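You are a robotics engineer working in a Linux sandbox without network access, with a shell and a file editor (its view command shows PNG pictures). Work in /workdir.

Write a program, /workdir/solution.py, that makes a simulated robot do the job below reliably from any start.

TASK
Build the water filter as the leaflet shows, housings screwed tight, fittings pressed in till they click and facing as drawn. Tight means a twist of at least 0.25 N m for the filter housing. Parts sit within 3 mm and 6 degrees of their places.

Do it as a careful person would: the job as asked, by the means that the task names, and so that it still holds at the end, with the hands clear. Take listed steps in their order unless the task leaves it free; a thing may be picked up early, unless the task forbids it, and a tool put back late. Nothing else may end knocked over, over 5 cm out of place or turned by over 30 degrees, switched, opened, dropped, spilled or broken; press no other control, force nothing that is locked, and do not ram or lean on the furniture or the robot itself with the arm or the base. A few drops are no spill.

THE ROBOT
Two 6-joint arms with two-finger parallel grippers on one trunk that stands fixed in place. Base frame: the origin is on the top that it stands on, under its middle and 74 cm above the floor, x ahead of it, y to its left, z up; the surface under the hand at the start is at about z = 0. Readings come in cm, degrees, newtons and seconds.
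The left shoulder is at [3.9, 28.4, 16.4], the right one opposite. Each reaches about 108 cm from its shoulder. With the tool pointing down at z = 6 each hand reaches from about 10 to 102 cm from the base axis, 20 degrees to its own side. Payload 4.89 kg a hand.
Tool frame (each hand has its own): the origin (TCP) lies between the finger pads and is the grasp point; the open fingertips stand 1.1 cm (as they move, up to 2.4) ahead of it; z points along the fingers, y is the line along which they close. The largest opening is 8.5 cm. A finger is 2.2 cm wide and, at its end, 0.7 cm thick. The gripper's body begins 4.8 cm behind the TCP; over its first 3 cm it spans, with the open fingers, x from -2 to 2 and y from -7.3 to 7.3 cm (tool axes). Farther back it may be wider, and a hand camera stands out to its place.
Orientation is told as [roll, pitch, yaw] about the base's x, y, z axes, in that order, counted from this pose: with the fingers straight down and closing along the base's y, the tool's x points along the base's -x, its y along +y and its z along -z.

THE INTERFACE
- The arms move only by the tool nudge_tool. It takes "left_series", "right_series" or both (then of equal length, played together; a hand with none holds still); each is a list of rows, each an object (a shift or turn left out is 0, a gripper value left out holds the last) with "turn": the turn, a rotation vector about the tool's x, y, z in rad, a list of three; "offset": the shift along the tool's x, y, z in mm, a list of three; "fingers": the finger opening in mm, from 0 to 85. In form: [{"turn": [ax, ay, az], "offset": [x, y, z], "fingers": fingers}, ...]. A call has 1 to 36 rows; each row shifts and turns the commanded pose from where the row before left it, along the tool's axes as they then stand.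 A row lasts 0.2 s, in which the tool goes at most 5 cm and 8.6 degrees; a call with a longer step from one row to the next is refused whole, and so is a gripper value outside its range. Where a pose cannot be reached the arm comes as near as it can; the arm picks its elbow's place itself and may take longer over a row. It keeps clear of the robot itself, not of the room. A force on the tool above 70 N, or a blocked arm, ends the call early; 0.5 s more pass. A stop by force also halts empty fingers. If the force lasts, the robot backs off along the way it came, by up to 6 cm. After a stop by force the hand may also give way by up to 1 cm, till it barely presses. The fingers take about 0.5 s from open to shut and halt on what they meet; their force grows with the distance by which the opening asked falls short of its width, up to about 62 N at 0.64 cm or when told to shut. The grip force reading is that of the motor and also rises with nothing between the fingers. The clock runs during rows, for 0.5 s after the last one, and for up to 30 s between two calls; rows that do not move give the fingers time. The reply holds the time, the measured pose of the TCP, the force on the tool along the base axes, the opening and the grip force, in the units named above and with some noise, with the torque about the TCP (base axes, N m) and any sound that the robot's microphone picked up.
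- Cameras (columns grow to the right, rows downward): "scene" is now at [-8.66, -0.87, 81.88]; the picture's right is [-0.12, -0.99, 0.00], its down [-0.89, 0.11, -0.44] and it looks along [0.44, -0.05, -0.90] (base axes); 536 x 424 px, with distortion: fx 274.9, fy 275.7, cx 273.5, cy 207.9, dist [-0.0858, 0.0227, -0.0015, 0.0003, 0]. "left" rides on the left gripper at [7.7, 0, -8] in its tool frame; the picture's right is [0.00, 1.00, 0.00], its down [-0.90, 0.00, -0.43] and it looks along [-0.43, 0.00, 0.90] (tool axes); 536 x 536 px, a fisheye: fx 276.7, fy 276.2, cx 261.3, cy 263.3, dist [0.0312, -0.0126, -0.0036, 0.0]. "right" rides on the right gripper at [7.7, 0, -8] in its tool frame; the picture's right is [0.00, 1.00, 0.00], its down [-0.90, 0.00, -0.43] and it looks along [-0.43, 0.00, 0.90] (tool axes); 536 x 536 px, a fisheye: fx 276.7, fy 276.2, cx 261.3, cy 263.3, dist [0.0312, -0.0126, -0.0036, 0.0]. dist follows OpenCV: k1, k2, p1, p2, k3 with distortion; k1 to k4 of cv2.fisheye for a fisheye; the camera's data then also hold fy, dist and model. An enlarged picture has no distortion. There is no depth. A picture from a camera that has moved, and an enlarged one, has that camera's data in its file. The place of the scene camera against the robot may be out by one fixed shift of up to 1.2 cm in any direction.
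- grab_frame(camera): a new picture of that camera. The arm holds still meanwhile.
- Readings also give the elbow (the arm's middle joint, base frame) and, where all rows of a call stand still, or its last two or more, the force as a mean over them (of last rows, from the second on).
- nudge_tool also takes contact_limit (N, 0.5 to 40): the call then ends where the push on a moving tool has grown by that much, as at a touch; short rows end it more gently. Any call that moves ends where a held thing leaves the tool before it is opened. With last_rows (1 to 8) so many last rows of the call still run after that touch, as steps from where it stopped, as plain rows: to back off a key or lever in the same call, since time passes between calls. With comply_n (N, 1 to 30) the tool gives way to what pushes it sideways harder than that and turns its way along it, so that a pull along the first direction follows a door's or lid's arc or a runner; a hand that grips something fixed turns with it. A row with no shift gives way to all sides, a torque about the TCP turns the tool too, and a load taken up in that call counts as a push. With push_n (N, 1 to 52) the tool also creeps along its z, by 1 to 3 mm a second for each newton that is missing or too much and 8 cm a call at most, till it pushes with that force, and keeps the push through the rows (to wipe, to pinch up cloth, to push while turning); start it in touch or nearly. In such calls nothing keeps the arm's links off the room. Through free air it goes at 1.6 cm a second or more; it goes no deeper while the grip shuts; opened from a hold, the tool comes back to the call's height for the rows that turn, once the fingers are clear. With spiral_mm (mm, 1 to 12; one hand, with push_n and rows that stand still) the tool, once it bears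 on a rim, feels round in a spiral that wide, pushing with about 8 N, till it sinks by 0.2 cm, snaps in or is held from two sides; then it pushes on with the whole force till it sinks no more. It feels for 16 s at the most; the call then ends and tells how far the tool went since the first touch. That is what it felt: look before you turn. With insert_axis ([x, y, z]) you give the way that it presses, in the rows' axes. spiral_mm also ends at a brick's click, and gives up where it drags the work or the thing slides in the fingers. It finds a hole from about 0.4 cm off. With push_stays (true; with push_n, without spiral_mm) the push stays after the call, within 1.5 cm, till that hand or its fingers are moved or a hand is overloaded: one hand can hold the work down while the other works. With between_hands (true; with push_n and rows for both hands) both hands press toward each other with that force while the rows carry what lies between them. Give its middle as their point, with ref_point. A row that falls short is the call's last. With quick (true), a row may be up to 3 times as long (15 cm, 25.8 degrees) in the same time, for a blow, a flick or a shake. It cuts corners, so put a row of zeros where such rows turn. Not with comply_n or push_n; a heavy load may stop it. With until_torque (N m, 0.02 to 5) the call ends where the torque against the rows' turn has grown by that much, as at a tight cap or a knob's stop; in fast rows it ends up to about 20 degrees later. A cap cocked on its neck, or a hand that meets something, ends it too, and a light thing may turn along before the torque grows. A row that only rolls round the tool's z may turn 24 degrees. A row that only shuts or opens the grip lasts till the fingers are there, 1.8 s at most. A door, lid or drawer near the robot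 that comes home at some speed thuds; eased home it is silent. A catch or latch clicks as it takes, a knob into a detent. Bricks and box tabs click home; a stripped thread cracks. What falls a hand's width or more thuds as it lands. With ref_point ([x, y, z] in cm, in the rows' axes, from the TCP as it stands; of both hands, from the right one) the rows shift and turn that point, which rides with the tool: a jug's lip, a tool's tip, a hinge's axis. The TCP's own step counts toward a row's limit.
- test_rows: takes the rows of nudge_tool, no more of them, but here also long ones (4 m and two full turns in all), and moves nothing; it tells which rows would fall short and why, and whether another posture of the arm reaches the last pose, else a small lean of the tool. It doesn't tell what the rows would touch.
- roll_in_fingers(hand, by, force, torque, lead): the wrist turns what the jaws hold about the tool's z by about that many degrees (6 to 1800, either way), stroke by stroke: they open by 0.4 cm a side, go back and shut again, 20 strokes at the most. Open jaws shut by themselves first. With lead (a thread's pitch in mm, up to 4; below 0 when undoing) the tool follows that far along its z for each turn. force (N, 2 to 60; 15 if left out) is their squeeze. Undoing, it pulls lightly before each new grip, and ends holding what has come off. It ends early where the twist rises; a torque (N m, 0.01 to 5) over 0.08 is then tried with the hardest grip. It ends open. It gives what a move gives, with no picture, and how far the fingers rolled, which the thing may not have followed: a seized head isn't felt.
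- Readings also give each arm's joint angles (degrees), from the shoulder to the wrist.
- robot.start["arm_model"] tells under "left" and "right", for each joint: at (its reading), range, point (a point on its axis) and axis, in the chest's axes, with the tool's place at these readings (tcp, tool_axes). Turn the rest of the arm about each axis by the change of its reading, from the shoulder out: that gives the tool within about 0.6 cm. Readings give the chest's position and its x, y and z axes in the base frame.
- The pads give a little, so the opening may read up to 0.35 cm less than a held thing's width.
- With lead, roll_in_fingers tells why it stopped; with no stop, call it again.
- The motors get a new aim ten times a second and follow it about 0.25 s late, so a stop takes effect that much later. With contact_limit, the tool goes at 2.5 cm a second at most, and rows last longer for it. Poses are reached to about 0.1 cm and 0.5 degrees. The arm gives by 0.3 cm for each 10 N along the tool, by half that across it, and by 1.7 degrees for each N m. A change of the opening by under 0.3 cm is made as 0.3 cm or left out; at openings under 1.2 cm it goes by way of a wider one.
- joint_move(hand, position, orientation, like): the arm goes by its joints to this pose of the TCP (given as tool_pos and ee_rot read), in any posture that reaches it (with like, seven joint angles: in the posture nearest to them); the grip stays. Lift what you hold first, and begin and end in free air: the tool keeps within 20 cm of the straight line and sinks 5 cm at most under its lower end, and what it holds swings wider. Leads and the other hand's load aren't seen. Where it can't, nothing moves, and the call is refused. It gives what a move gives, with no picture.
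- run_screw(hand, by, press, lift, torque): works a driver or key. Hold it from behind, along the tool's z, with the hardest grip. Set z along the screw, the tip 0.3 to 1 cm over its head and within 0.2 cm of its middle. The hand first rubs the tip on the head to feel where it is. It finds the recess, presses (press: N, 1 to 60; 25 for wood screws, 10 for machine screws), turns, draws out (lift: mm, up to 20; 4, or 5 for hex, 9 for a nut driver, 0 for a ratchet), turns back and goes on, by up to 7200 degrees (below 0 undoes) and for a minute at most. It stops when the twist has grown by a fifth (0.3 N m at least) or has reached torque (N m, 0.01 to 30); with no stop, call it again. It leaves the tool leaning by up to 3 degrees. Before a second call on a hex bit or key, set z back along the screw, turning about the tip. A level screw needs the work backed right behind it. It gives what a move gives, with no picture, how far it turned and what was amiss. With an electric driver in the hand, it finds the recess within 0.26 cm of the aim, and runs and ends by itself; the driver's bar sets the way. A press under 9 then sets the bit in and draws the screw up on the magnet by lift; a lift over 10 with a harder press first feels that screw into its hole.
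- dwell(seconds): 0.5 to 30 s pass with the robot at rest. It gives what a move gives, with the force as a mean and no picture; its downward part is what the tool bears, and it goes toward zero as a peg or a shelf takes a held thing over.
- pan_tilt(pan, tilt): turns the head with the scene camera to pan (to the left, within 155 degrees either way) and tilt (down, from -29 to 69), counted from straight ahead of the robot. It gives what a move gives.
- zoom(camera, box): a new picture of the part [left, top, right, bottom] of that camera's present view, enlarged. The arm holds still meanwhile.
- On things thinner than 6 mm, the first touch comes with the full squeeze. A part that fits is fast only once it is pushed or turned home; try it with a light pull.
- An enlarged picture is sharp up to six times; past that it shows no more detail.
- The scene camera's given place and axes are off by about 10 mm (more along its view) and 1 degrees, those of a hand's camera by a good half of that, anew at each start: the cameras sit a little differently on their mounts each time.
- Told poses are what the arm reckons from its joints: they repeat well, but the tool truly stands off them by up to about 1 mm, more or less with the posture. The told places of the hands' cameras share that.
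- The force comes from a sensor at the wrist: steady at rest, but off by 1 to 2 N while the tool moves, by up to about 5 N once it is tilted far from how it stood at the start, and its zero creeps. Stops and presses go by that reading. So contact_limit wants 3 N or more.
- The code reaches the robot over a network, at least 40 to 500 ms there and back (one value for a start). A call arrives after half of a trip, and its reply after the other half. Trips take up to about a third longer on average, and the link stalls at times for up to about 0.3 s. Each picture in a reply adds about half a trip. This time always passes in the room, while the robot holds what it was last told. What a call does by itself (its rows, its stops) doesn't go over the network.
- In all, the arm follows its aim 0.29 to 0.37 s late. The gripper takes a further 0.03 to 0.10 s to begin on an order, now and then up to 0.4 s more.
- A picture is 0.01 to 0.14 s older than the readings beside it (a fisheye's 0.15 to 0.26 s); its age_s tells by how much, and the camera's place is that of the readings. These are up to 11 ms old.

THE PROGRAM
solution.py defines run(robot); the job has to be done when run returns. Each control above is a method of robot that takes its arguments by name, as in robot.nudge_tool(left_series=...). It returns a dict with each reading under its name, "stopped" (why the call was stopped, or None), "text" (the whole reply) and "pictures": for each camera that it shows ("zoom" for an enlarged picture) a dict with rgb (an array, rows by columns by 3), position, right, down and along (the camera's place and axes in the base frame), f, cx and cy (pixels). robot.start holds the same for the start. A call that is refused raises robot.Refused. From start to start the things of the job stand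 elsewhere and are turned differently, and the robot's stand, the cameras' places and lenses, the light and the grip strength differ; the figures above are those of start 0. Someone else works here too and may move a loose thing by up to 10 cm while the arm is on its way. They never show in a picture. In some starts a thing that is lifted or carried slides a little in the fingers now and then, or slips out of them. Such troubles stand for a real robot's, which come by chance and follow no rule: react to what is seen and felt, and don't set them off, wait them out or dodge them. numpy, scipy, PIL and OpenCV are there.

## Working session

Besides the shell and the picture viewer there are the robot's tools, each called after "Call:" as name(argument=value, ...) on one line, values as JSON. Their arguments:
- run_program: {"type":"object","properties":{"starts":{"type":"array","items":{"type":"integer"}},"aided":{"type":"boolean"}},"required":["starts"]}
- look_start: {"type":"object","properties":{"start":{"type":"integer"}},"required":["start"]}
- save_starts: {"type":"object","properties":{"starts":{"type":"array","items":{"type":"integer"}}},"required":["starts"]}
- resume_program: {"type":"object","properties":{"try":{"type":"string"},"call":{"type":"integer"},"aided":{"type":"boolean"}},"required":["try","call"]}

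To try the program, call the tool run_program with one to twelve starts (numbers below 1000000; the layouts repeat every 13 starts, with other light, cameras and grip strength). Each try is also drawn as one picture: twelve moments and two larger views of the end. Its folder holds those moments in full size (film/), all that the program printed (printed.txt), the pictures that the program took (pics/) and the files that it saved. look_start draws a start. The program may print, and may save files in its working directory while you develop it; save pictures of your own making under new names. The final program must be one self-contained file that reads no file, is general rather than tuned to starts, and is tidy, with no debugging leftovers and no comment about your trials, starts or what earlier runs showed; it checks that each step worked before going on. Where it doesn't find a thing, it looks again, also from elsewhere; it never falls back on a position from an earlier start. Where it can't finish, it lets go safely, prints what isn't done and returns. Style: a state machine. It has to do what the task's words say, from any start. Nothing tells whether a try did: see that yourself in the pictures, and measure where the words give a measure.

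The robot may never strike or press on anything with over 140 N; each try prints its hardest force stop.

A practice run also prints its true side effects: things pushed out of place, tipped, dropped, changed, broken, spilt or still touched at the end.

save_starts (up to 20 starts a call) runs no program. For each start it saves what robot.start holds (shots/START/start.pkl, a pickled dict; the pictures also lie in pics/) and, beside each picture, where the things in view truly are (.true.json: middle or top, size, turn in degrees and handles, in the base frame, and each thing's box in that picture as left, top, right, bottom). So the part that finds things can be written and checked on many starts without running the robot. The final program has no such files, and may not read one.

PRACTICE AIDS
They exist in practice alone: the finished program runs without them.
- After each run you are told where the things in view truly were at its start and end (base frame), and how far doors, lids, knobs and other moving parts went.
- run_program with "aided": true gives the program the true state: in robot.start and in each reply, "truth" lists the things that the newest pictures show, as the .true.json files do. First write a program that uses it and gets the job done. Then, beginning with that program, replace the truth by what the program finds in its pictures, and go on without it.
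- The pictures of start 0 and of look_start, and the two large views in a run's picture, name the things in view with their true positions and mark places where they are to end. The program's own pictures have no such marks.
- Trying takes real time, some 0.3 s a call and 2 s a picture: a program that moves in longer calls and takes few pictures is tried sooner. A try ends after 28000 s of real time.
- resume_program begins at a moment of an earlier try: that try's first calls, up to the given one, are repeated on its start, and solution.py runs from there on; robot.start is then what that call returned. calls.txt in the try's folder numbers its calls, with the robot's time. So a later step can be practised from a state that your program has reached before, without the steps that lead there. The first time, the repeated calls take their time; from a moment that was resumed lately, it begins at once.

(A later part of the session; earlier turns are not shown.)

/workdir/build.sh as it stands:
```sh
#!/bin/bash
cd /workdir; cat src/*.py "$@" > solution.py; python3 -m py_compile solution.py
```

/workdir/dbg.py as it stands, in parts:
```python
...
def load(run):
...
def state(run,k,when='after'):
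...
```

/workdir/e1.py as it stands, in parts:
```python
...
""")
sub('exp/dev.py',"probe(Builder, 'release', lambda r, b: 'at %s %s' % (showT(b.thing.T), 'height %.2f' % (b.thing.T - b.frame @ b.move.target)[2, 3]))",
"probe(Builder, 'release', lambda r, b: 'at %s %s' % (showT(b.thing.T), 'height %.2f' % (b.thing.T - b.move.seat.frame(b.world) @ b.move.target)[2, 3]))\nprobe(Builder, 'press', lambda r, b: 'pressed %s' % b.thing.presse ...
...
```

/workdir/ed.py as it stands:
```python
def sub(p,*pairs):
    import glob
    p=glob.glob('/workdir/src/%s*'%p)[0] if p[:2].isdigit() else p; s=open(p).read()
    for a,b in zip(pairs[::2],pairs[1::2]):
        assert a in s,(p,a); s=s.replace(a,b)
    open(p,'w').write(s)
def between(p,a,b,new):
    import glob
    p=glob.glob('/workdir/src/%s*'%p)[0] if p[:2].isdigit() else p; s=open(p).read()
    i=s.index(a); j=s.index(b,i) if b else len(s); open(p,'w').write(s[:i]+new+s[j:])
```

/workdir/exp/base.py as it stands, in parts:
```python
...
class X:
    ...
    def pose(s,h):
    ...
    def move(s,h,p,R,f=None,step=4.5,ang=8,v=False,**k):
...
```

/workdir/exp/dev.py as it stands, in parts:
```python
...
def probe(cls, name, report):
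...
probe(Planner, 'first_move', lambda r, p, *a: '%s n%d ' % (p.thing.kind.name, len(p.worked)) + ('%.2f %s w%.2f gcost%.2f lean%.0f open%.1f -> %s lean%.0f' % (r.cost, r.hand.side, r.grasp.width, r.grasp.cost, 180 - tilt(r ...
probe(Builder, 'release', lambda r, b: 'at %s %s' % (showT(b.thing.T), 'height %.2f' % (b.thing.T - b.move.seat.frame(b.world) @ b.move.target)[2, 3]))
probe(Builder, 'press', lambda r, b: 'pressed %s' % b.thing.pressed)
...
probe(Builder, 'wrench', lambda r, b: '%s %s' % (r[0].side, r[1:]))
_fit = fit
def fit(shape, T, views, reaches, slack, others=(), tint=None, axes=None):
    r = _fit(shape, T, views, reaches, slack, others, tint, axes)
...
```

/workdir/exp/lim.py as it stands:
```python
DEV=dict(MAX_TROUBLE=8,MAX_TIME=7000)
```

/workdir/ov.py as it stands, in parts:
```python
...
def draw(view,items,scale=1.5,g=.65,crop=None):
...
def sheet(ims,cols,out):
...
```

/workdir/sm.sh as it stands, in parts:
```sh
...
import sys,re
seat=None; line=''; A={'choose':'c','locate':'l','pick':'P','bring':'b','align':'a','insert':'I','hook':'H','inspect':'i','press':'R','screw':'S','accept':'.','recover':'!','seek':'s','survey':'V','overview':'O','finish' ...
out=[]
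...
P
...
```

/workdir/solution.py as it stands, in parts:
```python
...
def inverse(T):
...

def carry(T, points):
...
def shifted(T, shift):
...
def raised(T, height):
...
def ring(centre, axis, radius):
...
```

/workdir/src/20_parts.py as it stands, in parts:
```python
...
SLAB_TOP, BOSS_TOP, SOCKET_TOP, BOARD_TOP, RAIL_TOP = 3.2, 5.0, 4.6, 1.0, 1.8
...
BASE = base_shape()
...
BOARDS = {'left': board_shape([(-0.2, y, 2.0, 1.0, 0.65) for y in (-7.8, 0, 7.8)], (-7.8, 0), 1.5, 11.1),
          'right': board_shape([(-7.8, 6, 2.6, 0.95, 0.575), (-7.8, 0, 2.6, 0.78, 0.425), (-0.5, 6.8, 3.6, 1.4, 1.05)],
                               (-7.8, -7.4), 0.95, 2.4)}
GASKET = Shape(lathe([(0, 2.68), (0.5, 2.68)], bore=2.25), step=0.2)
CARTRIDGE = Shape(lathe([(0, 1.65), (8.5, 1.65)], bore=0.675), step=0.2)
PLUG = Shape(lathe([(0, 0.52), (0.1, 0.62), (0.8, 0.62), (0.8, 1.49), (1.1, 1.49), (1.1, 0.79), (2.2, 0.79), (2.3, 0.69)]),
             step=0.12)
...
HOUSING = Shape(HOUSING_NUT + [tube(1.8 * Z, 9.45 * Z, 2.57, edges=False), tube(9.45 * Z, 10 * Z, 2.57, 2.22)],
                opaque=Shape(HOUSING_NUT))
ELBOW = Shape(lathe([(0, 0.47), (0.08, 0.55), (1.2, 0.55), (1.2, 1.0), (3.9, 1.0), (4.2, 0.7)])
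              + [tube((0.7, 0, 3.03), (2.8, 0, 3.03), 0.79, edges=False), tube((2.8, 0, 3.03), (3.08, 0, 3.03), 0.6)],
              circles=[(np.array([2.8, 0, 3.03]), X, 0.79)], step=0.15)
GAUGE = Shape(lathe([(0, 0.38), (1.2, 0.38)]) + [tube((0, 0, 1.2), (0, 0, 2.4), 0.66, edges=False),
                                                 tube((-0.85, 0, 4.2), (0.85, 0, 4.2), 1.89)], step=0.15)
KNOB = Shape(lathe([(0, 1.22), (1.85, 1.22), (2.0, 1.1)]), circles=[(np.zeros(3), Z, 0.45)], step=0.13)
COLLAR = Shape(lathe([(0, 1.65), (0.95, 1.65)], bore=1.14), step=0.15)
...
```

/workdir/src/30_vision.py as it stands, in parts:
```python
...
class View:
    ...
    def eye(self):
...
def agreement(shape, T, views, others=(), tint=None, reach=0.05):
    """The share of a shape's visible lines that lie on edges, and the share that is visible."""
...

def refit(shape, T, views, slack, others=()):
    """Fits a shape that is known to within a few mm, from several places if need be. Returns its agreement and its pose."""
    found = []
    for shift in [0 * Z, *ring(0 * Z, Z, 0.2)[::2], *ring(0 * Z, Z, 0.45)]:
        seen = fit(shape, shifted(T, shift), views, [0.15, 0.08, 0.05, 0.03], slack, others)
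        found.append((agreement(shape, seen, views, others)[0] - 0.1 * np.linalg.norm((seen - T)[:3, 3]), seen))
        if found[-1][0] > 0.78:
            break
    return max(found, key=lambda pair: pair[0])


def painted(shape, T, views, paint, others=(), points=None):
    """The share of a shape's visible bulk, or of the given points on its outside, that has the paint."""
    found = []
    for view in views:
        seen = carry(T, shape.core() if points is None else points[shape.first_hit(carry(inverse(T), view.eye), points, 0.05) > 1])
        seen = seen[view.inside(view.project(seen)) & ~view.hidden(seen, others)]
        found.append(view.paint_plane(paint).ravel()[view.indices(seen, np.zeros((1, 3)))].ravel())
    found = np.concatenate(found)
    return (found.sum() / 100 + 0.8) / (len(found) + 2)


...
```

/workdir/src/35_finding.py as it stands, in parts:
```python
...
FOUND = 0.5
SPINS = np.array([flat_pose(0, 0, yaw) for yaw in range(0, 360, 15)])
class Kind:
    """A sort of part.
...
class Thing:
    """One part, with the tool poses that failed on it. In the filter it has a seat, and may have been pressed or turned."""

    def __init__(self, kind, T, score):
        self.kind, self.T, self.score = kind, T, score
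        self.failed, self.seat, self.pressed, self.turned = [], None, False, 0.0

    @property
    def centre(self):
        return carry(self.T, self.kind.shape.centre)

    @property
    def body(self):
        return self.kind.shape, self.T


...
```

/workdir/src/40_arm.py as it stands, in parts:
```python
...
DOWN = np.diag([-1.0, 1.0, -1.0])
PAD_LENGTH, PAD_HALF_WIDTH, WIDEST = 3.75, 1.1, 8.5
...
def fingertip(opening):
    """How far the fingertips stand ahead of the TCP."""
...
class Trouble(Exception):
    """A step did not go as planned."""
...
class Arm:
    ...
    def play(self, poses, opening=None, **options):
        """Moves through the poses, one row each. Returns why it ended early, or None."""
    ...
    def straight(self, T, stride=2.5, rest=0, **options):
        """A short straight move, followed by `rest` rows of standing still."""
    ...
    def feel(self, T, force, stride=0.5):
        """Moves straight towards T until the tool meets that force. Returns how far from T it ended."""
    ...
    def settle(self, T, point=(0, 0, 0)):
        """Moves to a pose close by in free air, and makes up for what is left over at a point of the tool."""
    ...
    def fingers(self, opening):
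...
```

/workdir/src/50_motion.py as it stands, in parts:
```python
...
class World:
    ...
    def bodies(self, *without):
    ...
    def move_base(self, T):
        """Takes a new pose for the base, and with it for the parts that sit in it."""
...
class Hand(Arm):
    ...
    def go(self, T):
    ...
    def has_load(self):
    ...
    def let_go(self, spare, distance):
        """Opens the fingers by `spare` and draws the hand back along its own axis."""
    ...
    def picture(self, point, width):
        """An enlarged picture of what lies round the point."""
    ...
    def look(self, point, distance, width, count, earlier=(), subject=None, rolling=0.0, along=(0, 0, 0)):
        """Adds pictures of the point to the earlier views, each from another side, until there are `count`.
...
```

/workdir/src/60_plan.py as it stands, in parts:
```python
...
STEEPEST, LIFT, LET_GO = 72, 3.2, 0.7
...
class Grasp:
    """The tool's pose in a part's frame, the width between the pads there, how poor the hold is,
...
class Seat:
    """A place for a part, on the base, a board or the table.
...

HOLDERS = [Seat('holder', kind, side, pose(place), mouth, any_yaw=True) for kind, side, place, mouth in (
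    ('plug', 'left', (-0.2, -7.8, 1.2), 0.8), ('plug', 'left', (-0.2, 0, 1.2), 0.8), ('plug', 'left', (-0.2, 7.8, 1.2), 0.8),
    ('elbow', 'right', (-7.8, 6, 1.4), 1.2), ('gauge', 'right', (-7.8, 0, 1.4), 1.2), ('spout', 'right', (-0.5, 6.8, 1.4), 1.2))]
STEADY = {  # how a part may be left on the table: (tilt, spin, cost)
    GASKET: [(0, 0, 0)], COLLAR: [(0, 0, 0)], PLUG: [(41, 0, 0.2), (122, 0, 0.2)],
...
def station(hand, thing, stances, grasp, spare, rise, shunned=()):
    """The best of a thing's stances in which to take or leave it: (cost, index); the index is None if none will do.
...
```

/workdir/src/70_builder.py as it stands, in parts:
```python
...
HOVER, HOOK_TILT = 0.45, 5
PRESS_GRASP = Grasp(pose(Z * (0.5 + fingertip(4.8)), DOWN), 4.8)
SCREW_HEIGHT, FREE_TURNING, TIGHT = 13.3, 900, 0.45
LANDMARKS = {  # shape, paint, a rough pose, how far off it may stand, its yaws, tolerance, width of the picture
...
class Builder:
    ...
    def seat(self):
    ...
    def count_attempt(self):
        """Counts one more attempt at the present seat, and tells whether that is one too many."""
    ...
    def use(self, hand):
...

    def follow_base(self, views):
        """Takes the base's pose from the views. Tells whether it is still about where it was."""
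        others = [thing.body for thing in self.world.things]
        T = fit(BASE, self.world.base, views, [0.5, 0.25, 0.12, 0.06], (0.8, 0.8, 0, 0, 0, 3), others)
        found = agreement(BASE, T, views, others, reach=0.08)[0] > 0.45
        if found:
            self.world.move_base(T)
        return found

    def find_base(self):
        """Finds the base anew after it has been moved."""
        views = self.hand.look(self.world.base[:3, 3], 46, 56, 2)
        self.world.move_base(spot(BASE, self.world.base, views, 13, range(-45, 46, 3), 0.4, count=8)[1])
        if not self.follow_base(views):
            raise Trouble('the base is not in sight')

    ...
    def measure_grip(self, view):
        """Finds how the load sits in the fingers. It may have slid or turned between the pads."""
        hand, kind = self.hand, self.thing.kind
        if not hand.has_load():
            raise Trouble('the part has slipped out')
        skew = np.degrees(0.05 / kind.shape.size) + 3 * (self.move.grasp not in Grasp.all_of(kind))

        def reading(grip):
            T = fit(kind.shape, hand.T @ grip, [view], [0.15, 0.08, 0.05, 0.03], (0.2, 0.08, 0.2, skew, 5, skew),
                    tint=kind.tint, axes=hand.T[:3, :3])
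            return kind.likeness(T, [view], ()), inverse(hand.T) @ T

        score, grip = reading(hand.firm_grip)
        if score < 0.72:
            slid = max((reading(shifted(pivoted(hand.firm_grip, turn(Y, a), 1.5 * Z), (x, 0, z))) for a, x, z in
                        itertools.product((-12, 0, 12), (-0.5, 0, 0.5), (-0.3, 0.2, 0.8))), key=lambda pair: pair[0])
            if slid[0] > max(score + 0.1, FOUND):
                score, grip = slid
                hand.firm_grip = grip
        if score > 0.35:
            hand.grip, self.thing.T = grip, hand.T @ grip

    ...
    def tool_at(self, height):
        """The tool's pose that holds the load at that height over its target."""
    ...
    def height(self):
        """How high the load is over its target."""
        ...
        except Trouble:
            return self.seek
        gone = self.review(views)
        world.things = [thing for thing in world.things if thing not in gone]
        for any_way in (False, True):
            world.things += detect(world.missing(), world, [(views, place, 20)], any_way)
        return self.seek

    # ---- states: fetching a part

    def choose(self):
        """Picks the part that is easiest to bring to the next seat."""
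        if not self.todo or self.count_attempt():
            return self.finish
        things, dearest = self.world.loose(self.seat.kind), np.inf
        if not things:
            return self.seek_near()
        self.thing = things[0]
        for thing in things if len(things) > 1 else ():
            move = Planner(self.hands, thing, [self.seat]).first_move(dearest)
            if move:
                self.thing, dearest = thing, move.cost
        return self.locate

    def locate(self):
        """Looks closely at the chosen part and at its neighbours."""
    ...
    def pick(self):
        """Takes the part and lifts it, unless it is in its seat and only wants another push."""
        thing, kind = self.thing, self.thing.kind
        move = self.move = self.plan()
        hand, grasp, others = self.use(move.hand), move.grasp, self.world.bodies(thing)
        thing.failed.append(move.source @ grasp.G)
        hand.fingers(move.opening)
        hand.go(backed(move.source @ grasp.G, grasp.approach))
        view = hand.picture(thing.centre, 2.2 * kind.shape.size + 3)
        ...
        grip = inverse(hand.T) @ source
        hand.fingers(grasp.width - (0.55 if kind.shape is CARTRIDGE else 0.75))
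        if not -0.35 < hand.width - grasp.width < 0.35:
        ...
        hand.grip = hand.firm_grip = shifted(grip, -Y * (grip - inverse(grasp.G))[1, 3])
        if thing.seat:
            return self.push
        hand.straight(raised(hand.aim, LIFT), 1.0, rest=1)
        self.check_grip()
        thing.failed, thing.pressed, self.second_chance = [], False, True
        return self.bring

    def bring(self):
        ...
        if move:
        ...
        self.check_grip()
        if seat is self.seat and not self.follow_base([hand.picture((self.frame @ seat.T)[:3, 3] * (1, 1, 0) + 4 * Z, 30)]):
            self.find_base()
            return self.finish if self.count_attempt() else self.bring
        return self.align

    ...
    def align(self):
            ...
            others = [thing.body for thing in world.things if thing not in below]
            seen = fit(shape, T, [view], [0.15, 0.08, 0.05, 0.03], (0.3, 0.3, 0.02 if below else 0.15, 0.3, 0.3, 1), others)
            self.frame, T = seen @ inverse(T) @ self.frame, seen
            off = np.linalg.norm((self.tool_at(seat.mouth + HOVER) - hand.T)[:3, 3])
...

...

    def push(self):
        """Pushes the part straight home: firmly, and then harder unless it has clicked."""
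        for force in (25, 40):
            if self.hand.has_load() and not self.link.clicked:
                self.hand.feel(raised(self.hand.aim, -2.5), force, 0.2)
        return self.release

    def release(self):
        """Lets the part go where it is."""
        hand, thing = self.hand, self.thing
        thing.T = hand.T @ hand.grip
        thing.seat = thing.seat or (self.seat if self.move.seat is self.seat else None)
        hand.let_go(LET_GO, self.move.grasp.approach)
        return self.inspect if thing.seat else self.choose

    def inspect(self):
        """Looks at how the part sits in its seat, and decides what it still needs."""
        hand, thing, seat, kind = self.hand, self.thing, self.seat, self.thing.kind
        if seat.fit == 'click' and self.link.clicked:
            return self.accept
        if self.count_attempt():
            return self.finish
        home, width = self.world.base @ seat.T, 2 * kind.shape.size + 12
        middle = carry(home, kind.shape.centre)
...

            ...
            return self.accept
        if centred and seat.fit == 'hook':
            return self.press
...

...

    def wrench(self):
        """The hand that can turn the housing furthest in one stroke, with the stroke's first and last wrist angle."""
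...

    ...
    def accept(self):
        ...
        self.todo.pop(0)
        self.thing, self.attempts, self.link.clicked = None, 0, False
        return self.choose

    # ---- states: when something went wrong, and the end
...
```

```bash
cd /workdir && cat > e2.py <<'E'
from ed import *
between('30','def refit(','def painted(','''def refit(shape, T, views, slack, others=()):
    """Fits a shape that is known to within a few mm. Returns its agreement and its pose.

    If much of it shows and yet it fits badly, the fit is tried from places round about as well."""
    found = []
    for shift in [0 * Z, *ring(0 * Z, Z, 0.2)[::2], *ring(0 * Z, Z, 0.45)]:
        seen = fit(shape, shifted(T, shift), views, [0.15, 0.08, 0.05, 0.03], slack, others)
        on_edges, visible = agreement(shape, seen, views, others)
        found.append((on_edges - 0.1 * np.linalg.norm((seen - T)[:3, 3]), seen))
        if on_edges > 0.76 or (visible < 0.2 and len(found) == 1):
            break
    return max(found, key=lambda pair: pair[0])


''')
sub('20','(-0.5, 6.8, 3.6, 1.4, 1.05)','(-0.5, 6.8, 4.2, 1.4, 1.05)')
sub('60','''HOLDERS = [Seat('holder', kind, side, pose(place), mouth, any_yaw=True) for kind, side, place, mouth in (
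    ('plug', 'left', (-0.2, -7.8, 1.2), 0.8), ('plug', 'left', (-0.2, 0, 1.2), 0.8), ('plug', 'left', (-0.2, 7.8, 1.2), 0.8),
    ('elbow', 'right', (-7.8, 6, 1.4), 1.2), ('gauge', 'right', (-7.8, 0, 1.4), 1.2), ('spout', 'right', (-0.5, 6.8, 1.4), 1.2))]
''','''HOLDERS = [Seat('holder', kind, side, pose(place), *heights, any_yaw=True) for kind, side, place, *heights in (
    *(('plug', 'left', (-0.2, y, 1.2), 0.8) for y in (-7.8, 0, 7.8)), ('elbow', 'right', (-7.8, 6, 1.4), 1.2),
    ('gauge', 'right', (-7.8, 0, 1.4), 1.2), ('spout', 'right', (-0.5, 6.8, 1.4), 1.6, 2.8))]
''')
sub('35','''    """One part, with the tool poses that failed on it. In the filter it has a seat, and may have been pressed or turned."""
''','''    """One part, with the tool poses that failed on it.

    In the filter it has a seat and may have been turned; once it has been pressed, `pressed` tells whether that went all the way."""
''','[], None, False, 0.0','[], None, None, 0.0')
sub('70','''PRESS_GRASP = Grasp(pose(Z * (0.5 + fingertip(4.8)), DOWN), 4.8)
''','''SQUEEZES = {CARTRIDGE: 0.55, HOUSING: 0.75}
PRESSES = {shape: Grasp(pose(Z * (2 * shape.centre[2] + fingertip(opening)), DOWN), opening) for shape, opening in (
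    (GASKET, 4.8), (CARTRIDGE, 0), (PLUG, 0), (GAUGE, 0), (ELBOW, 0), (KNOB, 0), (COLLAR, 2.35))}
''',
'''if slid[0] > max(score + 0.1, FOUND):''','''if slid[0] > max(score + 0.18, FOUND):''',
'''hand.fingers(grasp.width - (0.55 if kind.shape is CARTRIDGE else 0.75))''','''hand.fingers(grasp.width - SQUEEZES.get(kind.shape, WIDEST))''',
'''        if thing.seat:
            return self.push
''','''        if thing.seat:
            thing.pressed = False
            return self.push
''','''thing.failed, thing.pressed, self.second_chance = [], False, True''','''thing.failed, thing.pressed, self.second_chance = [], None, True''',
'''        if seat is self.seat and not self.follow_base([hand.picture((self.frame @ seat.T)[:3, 3] * (1, 1, 0) + 4 * Z, 30)]):
            self.find_base()
''','''        if seat is self.seat and self.base_is_gone():
            self.find_base()
''','''            seen = fit(shape, T, [view], [0.15, 0.08, 0.05, 0.03], (0.3, 0.3, 0.02 if below else 0.15, 0.3, 0.3, 1), others)
''','''            seen = refit(shape, T, [view], (0.3, 0.3, 0.02 if below else 0.15, 0.3, 0.3, 1), others)[1]
''',
'''        self.thing, self.attempts, self.link.clicked = None, 0, False
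        return self.choose
''','''        self.thing, self.attempts, self.link.clicked = None, 0, False
        return self.sight if self.todo else self.finish
''','''        if not self.todo or self.count_attempt():
            return self.finish
        things,''','''        if self.count_attempt():
            return self.finish
        things,''','''    # ---- states: fetching a part

''','''    # ---- states: fetching a part

    def sight(self):
        """Looks closely at the next seat, since the work so far may have shifted the base."""
        mouth = self.world.base @ pose(np.r_[self.seat.T[:2, 3], SLAB_TOP + 0.5])
        if not self.follow_base(self.hand.look(mouth[:3, 3], 27, 22, 2, subject=(COLLAR, mouth, self.world.bodies()))):
            self.find_base()
        return self.choose

''')
between('70','    def follow_base(','    def find_base(','''    def fit_base(self, views):
        """How well the views show the base about where it was, and its pose there."""
        others = [thing.body for thing in self.world.things]
        seeds = self.world.base, fit(BASE, self.world.base, views, [0.5, 0.25], (0.8, 0.8, 0, 0, 0, 3), others)
        return max((refit(BASE, T, views, (0.3, 0.3, 0, 0, 0, 1), others) for T in seeds), key=lambda pair: pair[0])

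    def follow_base(self, views):
        """Takes the base's pose from the views. Tells whether it is still about where it was."""
        score, T = self.fit_base(views)
        if score > FOUND:
            self.world.move_base(T)
        return score > FOUND

    def base_is_gone(self):
        """Tells whether a wide picture shows a fair part of the base's place, but not the base."""
        view = self.hand.picture(carry(self.world.base, np.r_[self.seat.T[:2, 3], SLAB_TOP]), 30)
        visible = agreement(BASE, self.world.base, [view], [thing.body for thing in self.world.things])[1]
        return visible > 0.12 and self.fit_base([view])[0] < FOUND

''')
between('70','    def push(self):','    def inspect(self):','''    def push(self):
        """Pushes the part straight home: firmly, and then harder unless it has clicked.

        At a second try it may slide through the fingers until the palm bears on it."""
        hand = self.hand
        for force in (25, 40):
            if hand.has_load() and not self.link.clicked:
                hand.feel(raised(hand.aim, (self.tool_at(-1.7 if self.thing.pressed is None else -4.5) - hand.aim)[2, 3]), force, 0.2)
        hand.straight(hand.T)
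        return self.release

    def release(self):
        """Lets the part go where it is."""
        hand, thing, slide = self.hand, self.thing, max(-self.height(), 0)
        thing.T = raised(hand.T @ hand.grip, slide)
        thing.seat = thing.seat or (self.seat if self.move.seat is self.seat else None)
        hand.let_go(LET_GO, self.move.grasp.approach + slide)
        return self.inspect if thing.seat else self.choose

''')
between('70',"        if centred and seat.fit == 'hook':","    def wrench(",'''        if (centred if seat.fit == 'hook' else entered) and (thing.pressed is None or height < seat.mouth / 2):
            return self.press if kind.shape in PRESSES else self.pick
        thing.seat = None
        return self.locate

    def press(self):
        """Pushes the part down with the fingertips; on a ring, one of them bears on its highest side."""
        thing, grasp = self.thing, PRESSES[self.thing.kind.shape]
        stances = np.array(sorted(self.world.base @ self.seat.T @ SPINS, key=lambda T: -abs(T[:2, 1] @ thing.T[:2, 2])))
        for count, hand in itertools.product((6, len(stances)), (self.hand, self.hand.other)):
            best = station(hand, thing, stances[:count], grasp, 0, 0)[1]
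            if best is not None:
                break
        else:
            raise Trouble('there is no way to press the part')
        self.use(hand).fingers(grasp.width)
        hand.go(raised(stances[best] @ grasp.G, 2.5))
        view = hand.picture(stances[best][:3, 3] + Z, 12)
        base = refit(BASE, self.world.base, [view], (0.3, 0.3, 0.1, 0.3, 0.3, 1), [other.body for other in self.world.things])[1]
        down = base @ inverse(self.world.base) @ stances[best] @ grasp.G
        hand.settle(raised(down, 2.2))
        hand.feel(raised(down, -1.2), 35)
        if self.seat.fit in ('push', 'click') and not self.link.clicked and (hand.T - down)[2, 3] > -0.4:
            hand.play([hand.aim] * 8, push_n=52)
        thing.pressed = abs((hand.T - down)[2, 3]) < 0.25
        hand.straight(raised(down, 5), rest=1)
        return self.inspect

''')
sub('exp/dev.py','''probe(Builder, 'release',''','''probe(Builder, 'base_is_gone', lambda r, b: 'GONE' if r else '')
probe(Builder, 'fit_base', lambda r, b, v: '%.2f d%s' % (r[0], ((r[1] - b.world.base) @ b.seat.T)[:2, 3].round(2)))
probe(Builder, 'release',''','''_fit = fit
''','''probe(None, 'refit', lambda r, shape, T, views, slack, others=(): traceback.extract_stack(limit=3)[0].name in ('align', 'press') and 'moved %s score %.2f vis %.2f' % (((r[1] - T) @ (_S['b'].seat.T if shape is BASE else np.eye(4)))[:3, 3].round(2), r[0], agreement(shape, r[1], views, others)[1]))
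_fit = fit
''')
E
python3 e2.py; sed -i "s/'push':'u'/'sight':'','push':'u'/" sm.sh; cat > t44.py <<'E'
from dbg import *
import time
rng=np.random.default_rng(0); good=[]; bad=[]; ins=[]; insbad=[]
for run in sorted(glob.glob('runs/030_start*')):
    S=pickle.load(open(run+'/states.pkl','rb'))
    for k,s in enumerate(S):
        if (s['name']=='bring' and len(s['pics'])>=2 or s['name']=='inspect' and len(s['pics'])==2) and k%3==0:
            b,V=state(run,k,'before'); w=b.world; V=V[1:2] if s['name']=='bring' else V
            b.thing.T=s['after']['things'][s['after']['thing']][1]
            def test():
                vis=agreement(BASE,w.base,V,[t.body for t in w.things])[1]; t0=time.time(); sc=b.fit_base(V)[0]; return vis,sc,time.time()-t0
            r=test(); (good if s['name']=='bring' else ins).append(r)
            if r[1]<.58: print(run[-2:],k,s['name'],b.seat.name[:14],np.round(r,2))
            a=rng.uniform(0,6.3); w.move_base(shifted(w.base,rng.uniform(1.5,7)*np.array([np.cos(a),np.sin(a),0]))); (bad if s['name']=='bring' else insbad).append(test())
for n,x in (('bring',good),('bring moved',bad),('inspect',ins),('inspect moved',insbad)):
    x=np.array(x); print(n,len(x),'vis',np.percentile(x[:,0],(0,10,50)).round(2),'score',np.percentile(x[:,1],(0,10,50,90,100)).round(2),'time',x[:,2].mean().round(1))
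E
time python3 t44.py
```

```text
59 126 bring housing at the [0.36 0.43 1.02]
59 129 bring housing at the [0.34 0.44 1.05]
59 132 bring housing at the [0.34 0.43 1.03]
59 135 bring housing at the [0.34 0.42 0.97]
59 138 bring housing at the [0.34 0.43 1.06]
59 141 bring housing at the [0.34 0.43 1.  ]
61 189 inspect elbow [0.11 0.55 0.11]
bring 54 vis [0.05 0.19 0.35] score [0.42 0.49 0.78 0.84 0.86] time 0.3
bring moved 54 vis [0.03 0.15 0.35] score [0.03 0.19 0.3  0.4  0.45] time 0.9
inspect 40 vis [0.07 0.08 0.47] score [0.55 0.7  0.78 0.82 0.83] time 0.4
inspect moved 40 vis [0.04 0.08 0.49] score [0.11 0.15 0.23 0.37 0.4 ] time 1.7
real	2m40.240s
user	2m36.210s
sys	0m0.339s
```

```bash
cd /workdir && sed -n '/^\[126\]/,/^\[128\]/p' runs/030_start59/log.txt | cut -c1-200; cat > t45.py <<'E'
from dbg import *
b,V=state('030_start59',129); w=b.world
b.thing.T=V[1].tool@inverse(V[0].tool)@b.thing.T if 0 else b.thing.T
ims=[draw(v,[(BASE,w.base,(0,255,0))]+[t.body for t in w.things if t.kind.name=='housing'],1.1) for v in V[1:3]]
sheet(ims,2,'v/a.png')
E
python3 t45.py
```

```text
[126] bring #602 t1016 real1407 housing at the green dot
      first_move housing n2 1.92 right w5.30 gcost0.00 lean141 open5.3 -> housing at the green dot lean52 
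      measure_grip 0.73 d[-0.05  0.02 -0.05] r[-0.1 -0.9  0.4] w5.44 at [17.18 -0.15 15.32] t0.9 y1 | true [17.1, -0.3, 20.3] t1 y18.0 err [0.01 0.11 0.02] 
      follow_base False 0.00 [25.55 -0.02 -0.01] t0.0 y-179 | true [25.6, -0.1] y-179.0 
      follow_base True 0.70 [25.4  -0.03 -0.01] t0.0 y-179 | true [25.6, -0.1] y-179.0 
[127] bring #612 t1030 real1424 housing at the green dot
      first_move housing n2 1.94 right w5.30 gcost0.00 lean128 open5.3 -> housing at the green dot lean53 
      measure_grip 0.71 d[-0.03  0.02 -0.03] r[-0.1 -0.3  0.4] w5.44 at [16.88 -0.19 15.12] t0.6 y1 | true [16.9, -0.3, 20.1] t1 y17.0 err [0.04 0.09 0.02] 
      follow_base False 0.00 [25.4  -0.03 -0.01] t0.0 y-179 | true [25.6, -0.1] y-179.0 
      follow_base True 0.71 [25.4  -0.03 -0.01] t0.0 y-179 | true [25.6, -0.1] y-179.0 
[128] bring #622 t1044 real1441 housing at the green dot
```

View /workdir/v/a.png

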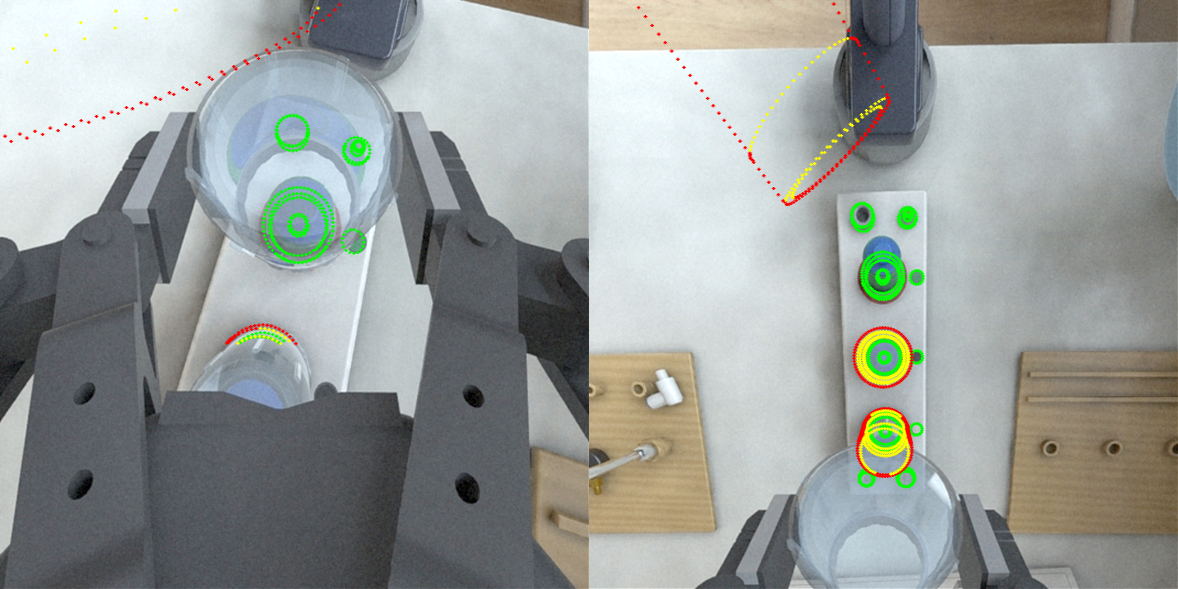

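```bash
cd /workdir
./build.sh exp/dev.py exp/lim.py && python3 t28.py 030_start58 2>&1 | tail -30 | cut -c1-150
```

```text
14 loaded MB 161
69s MB 326 17 17 ['robot', 'red', 'white', 3.5, 'black', 'green', 'blue', 'clear', 'any', 3.0, 'brass', 2.5, 'bluish', 'metal', 2.0] [('spout', np.flo
         17872016 function calls in 69.258 seconds

   Ordered by: internal time
   List reduced from 304 to 16 due to restriction <16>

   ncalls  tottime  percall  cumtime  percall filename:lineno(function)
   171756    9.977    0.000   12.439    0.000 /workdir/src/10_geometry.py:179(first_hit)
       27    9.379    0.347   44.698    1.655 /workdir/src/30_vision.py:263(search)
       81    7.701    0.095   10.108    0.125 /workdir/src/30_vision.py:90(edge_planes)
  1516689    6.867    0.000    6.867    0.000 {method 'reduce' of 'numpy.ufunc' objects}
   134577    5.898    0.000    7.964    0.000 /workdir/src/30_vision.py:135(<genexpr>)
    44859    5.413    0.000   14.494    0.000 /workdir/src/30_vision.py:130(indices)
   524484    2.351    0.000    2.440    0.000 /workdir/src/10_geometry.py:74(carry)
    34803    2.030    0.000    4.303    0.000 /workdir/src/10_geometry.py:162(contour)
    13020    1.813    0.000    5.753    0.000 /workdir/src/30_vision.py:165(match)
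   314307    1.023    0.000    2.056    0.000 /workdir/src/10_geometry.py:70(inverse)
   315743    1.011    0.000    1.011    0.000 {method 'astype' of 'numpy.ndarray' objects}
    39508    0.983    0.000    0.983    0.000 {remap}
   294949    0.969    0.000    1.632    0.000 /workdir/src/10_geometry.py:6(unit)
   104226    0.821    0.000    2.059    0.000 /workdir/src/30_vision.py:69(project)
    52004    0.655    0.000    1.658    0.000 /workdir/src/30_vision.py:185(<genexpr>)
```

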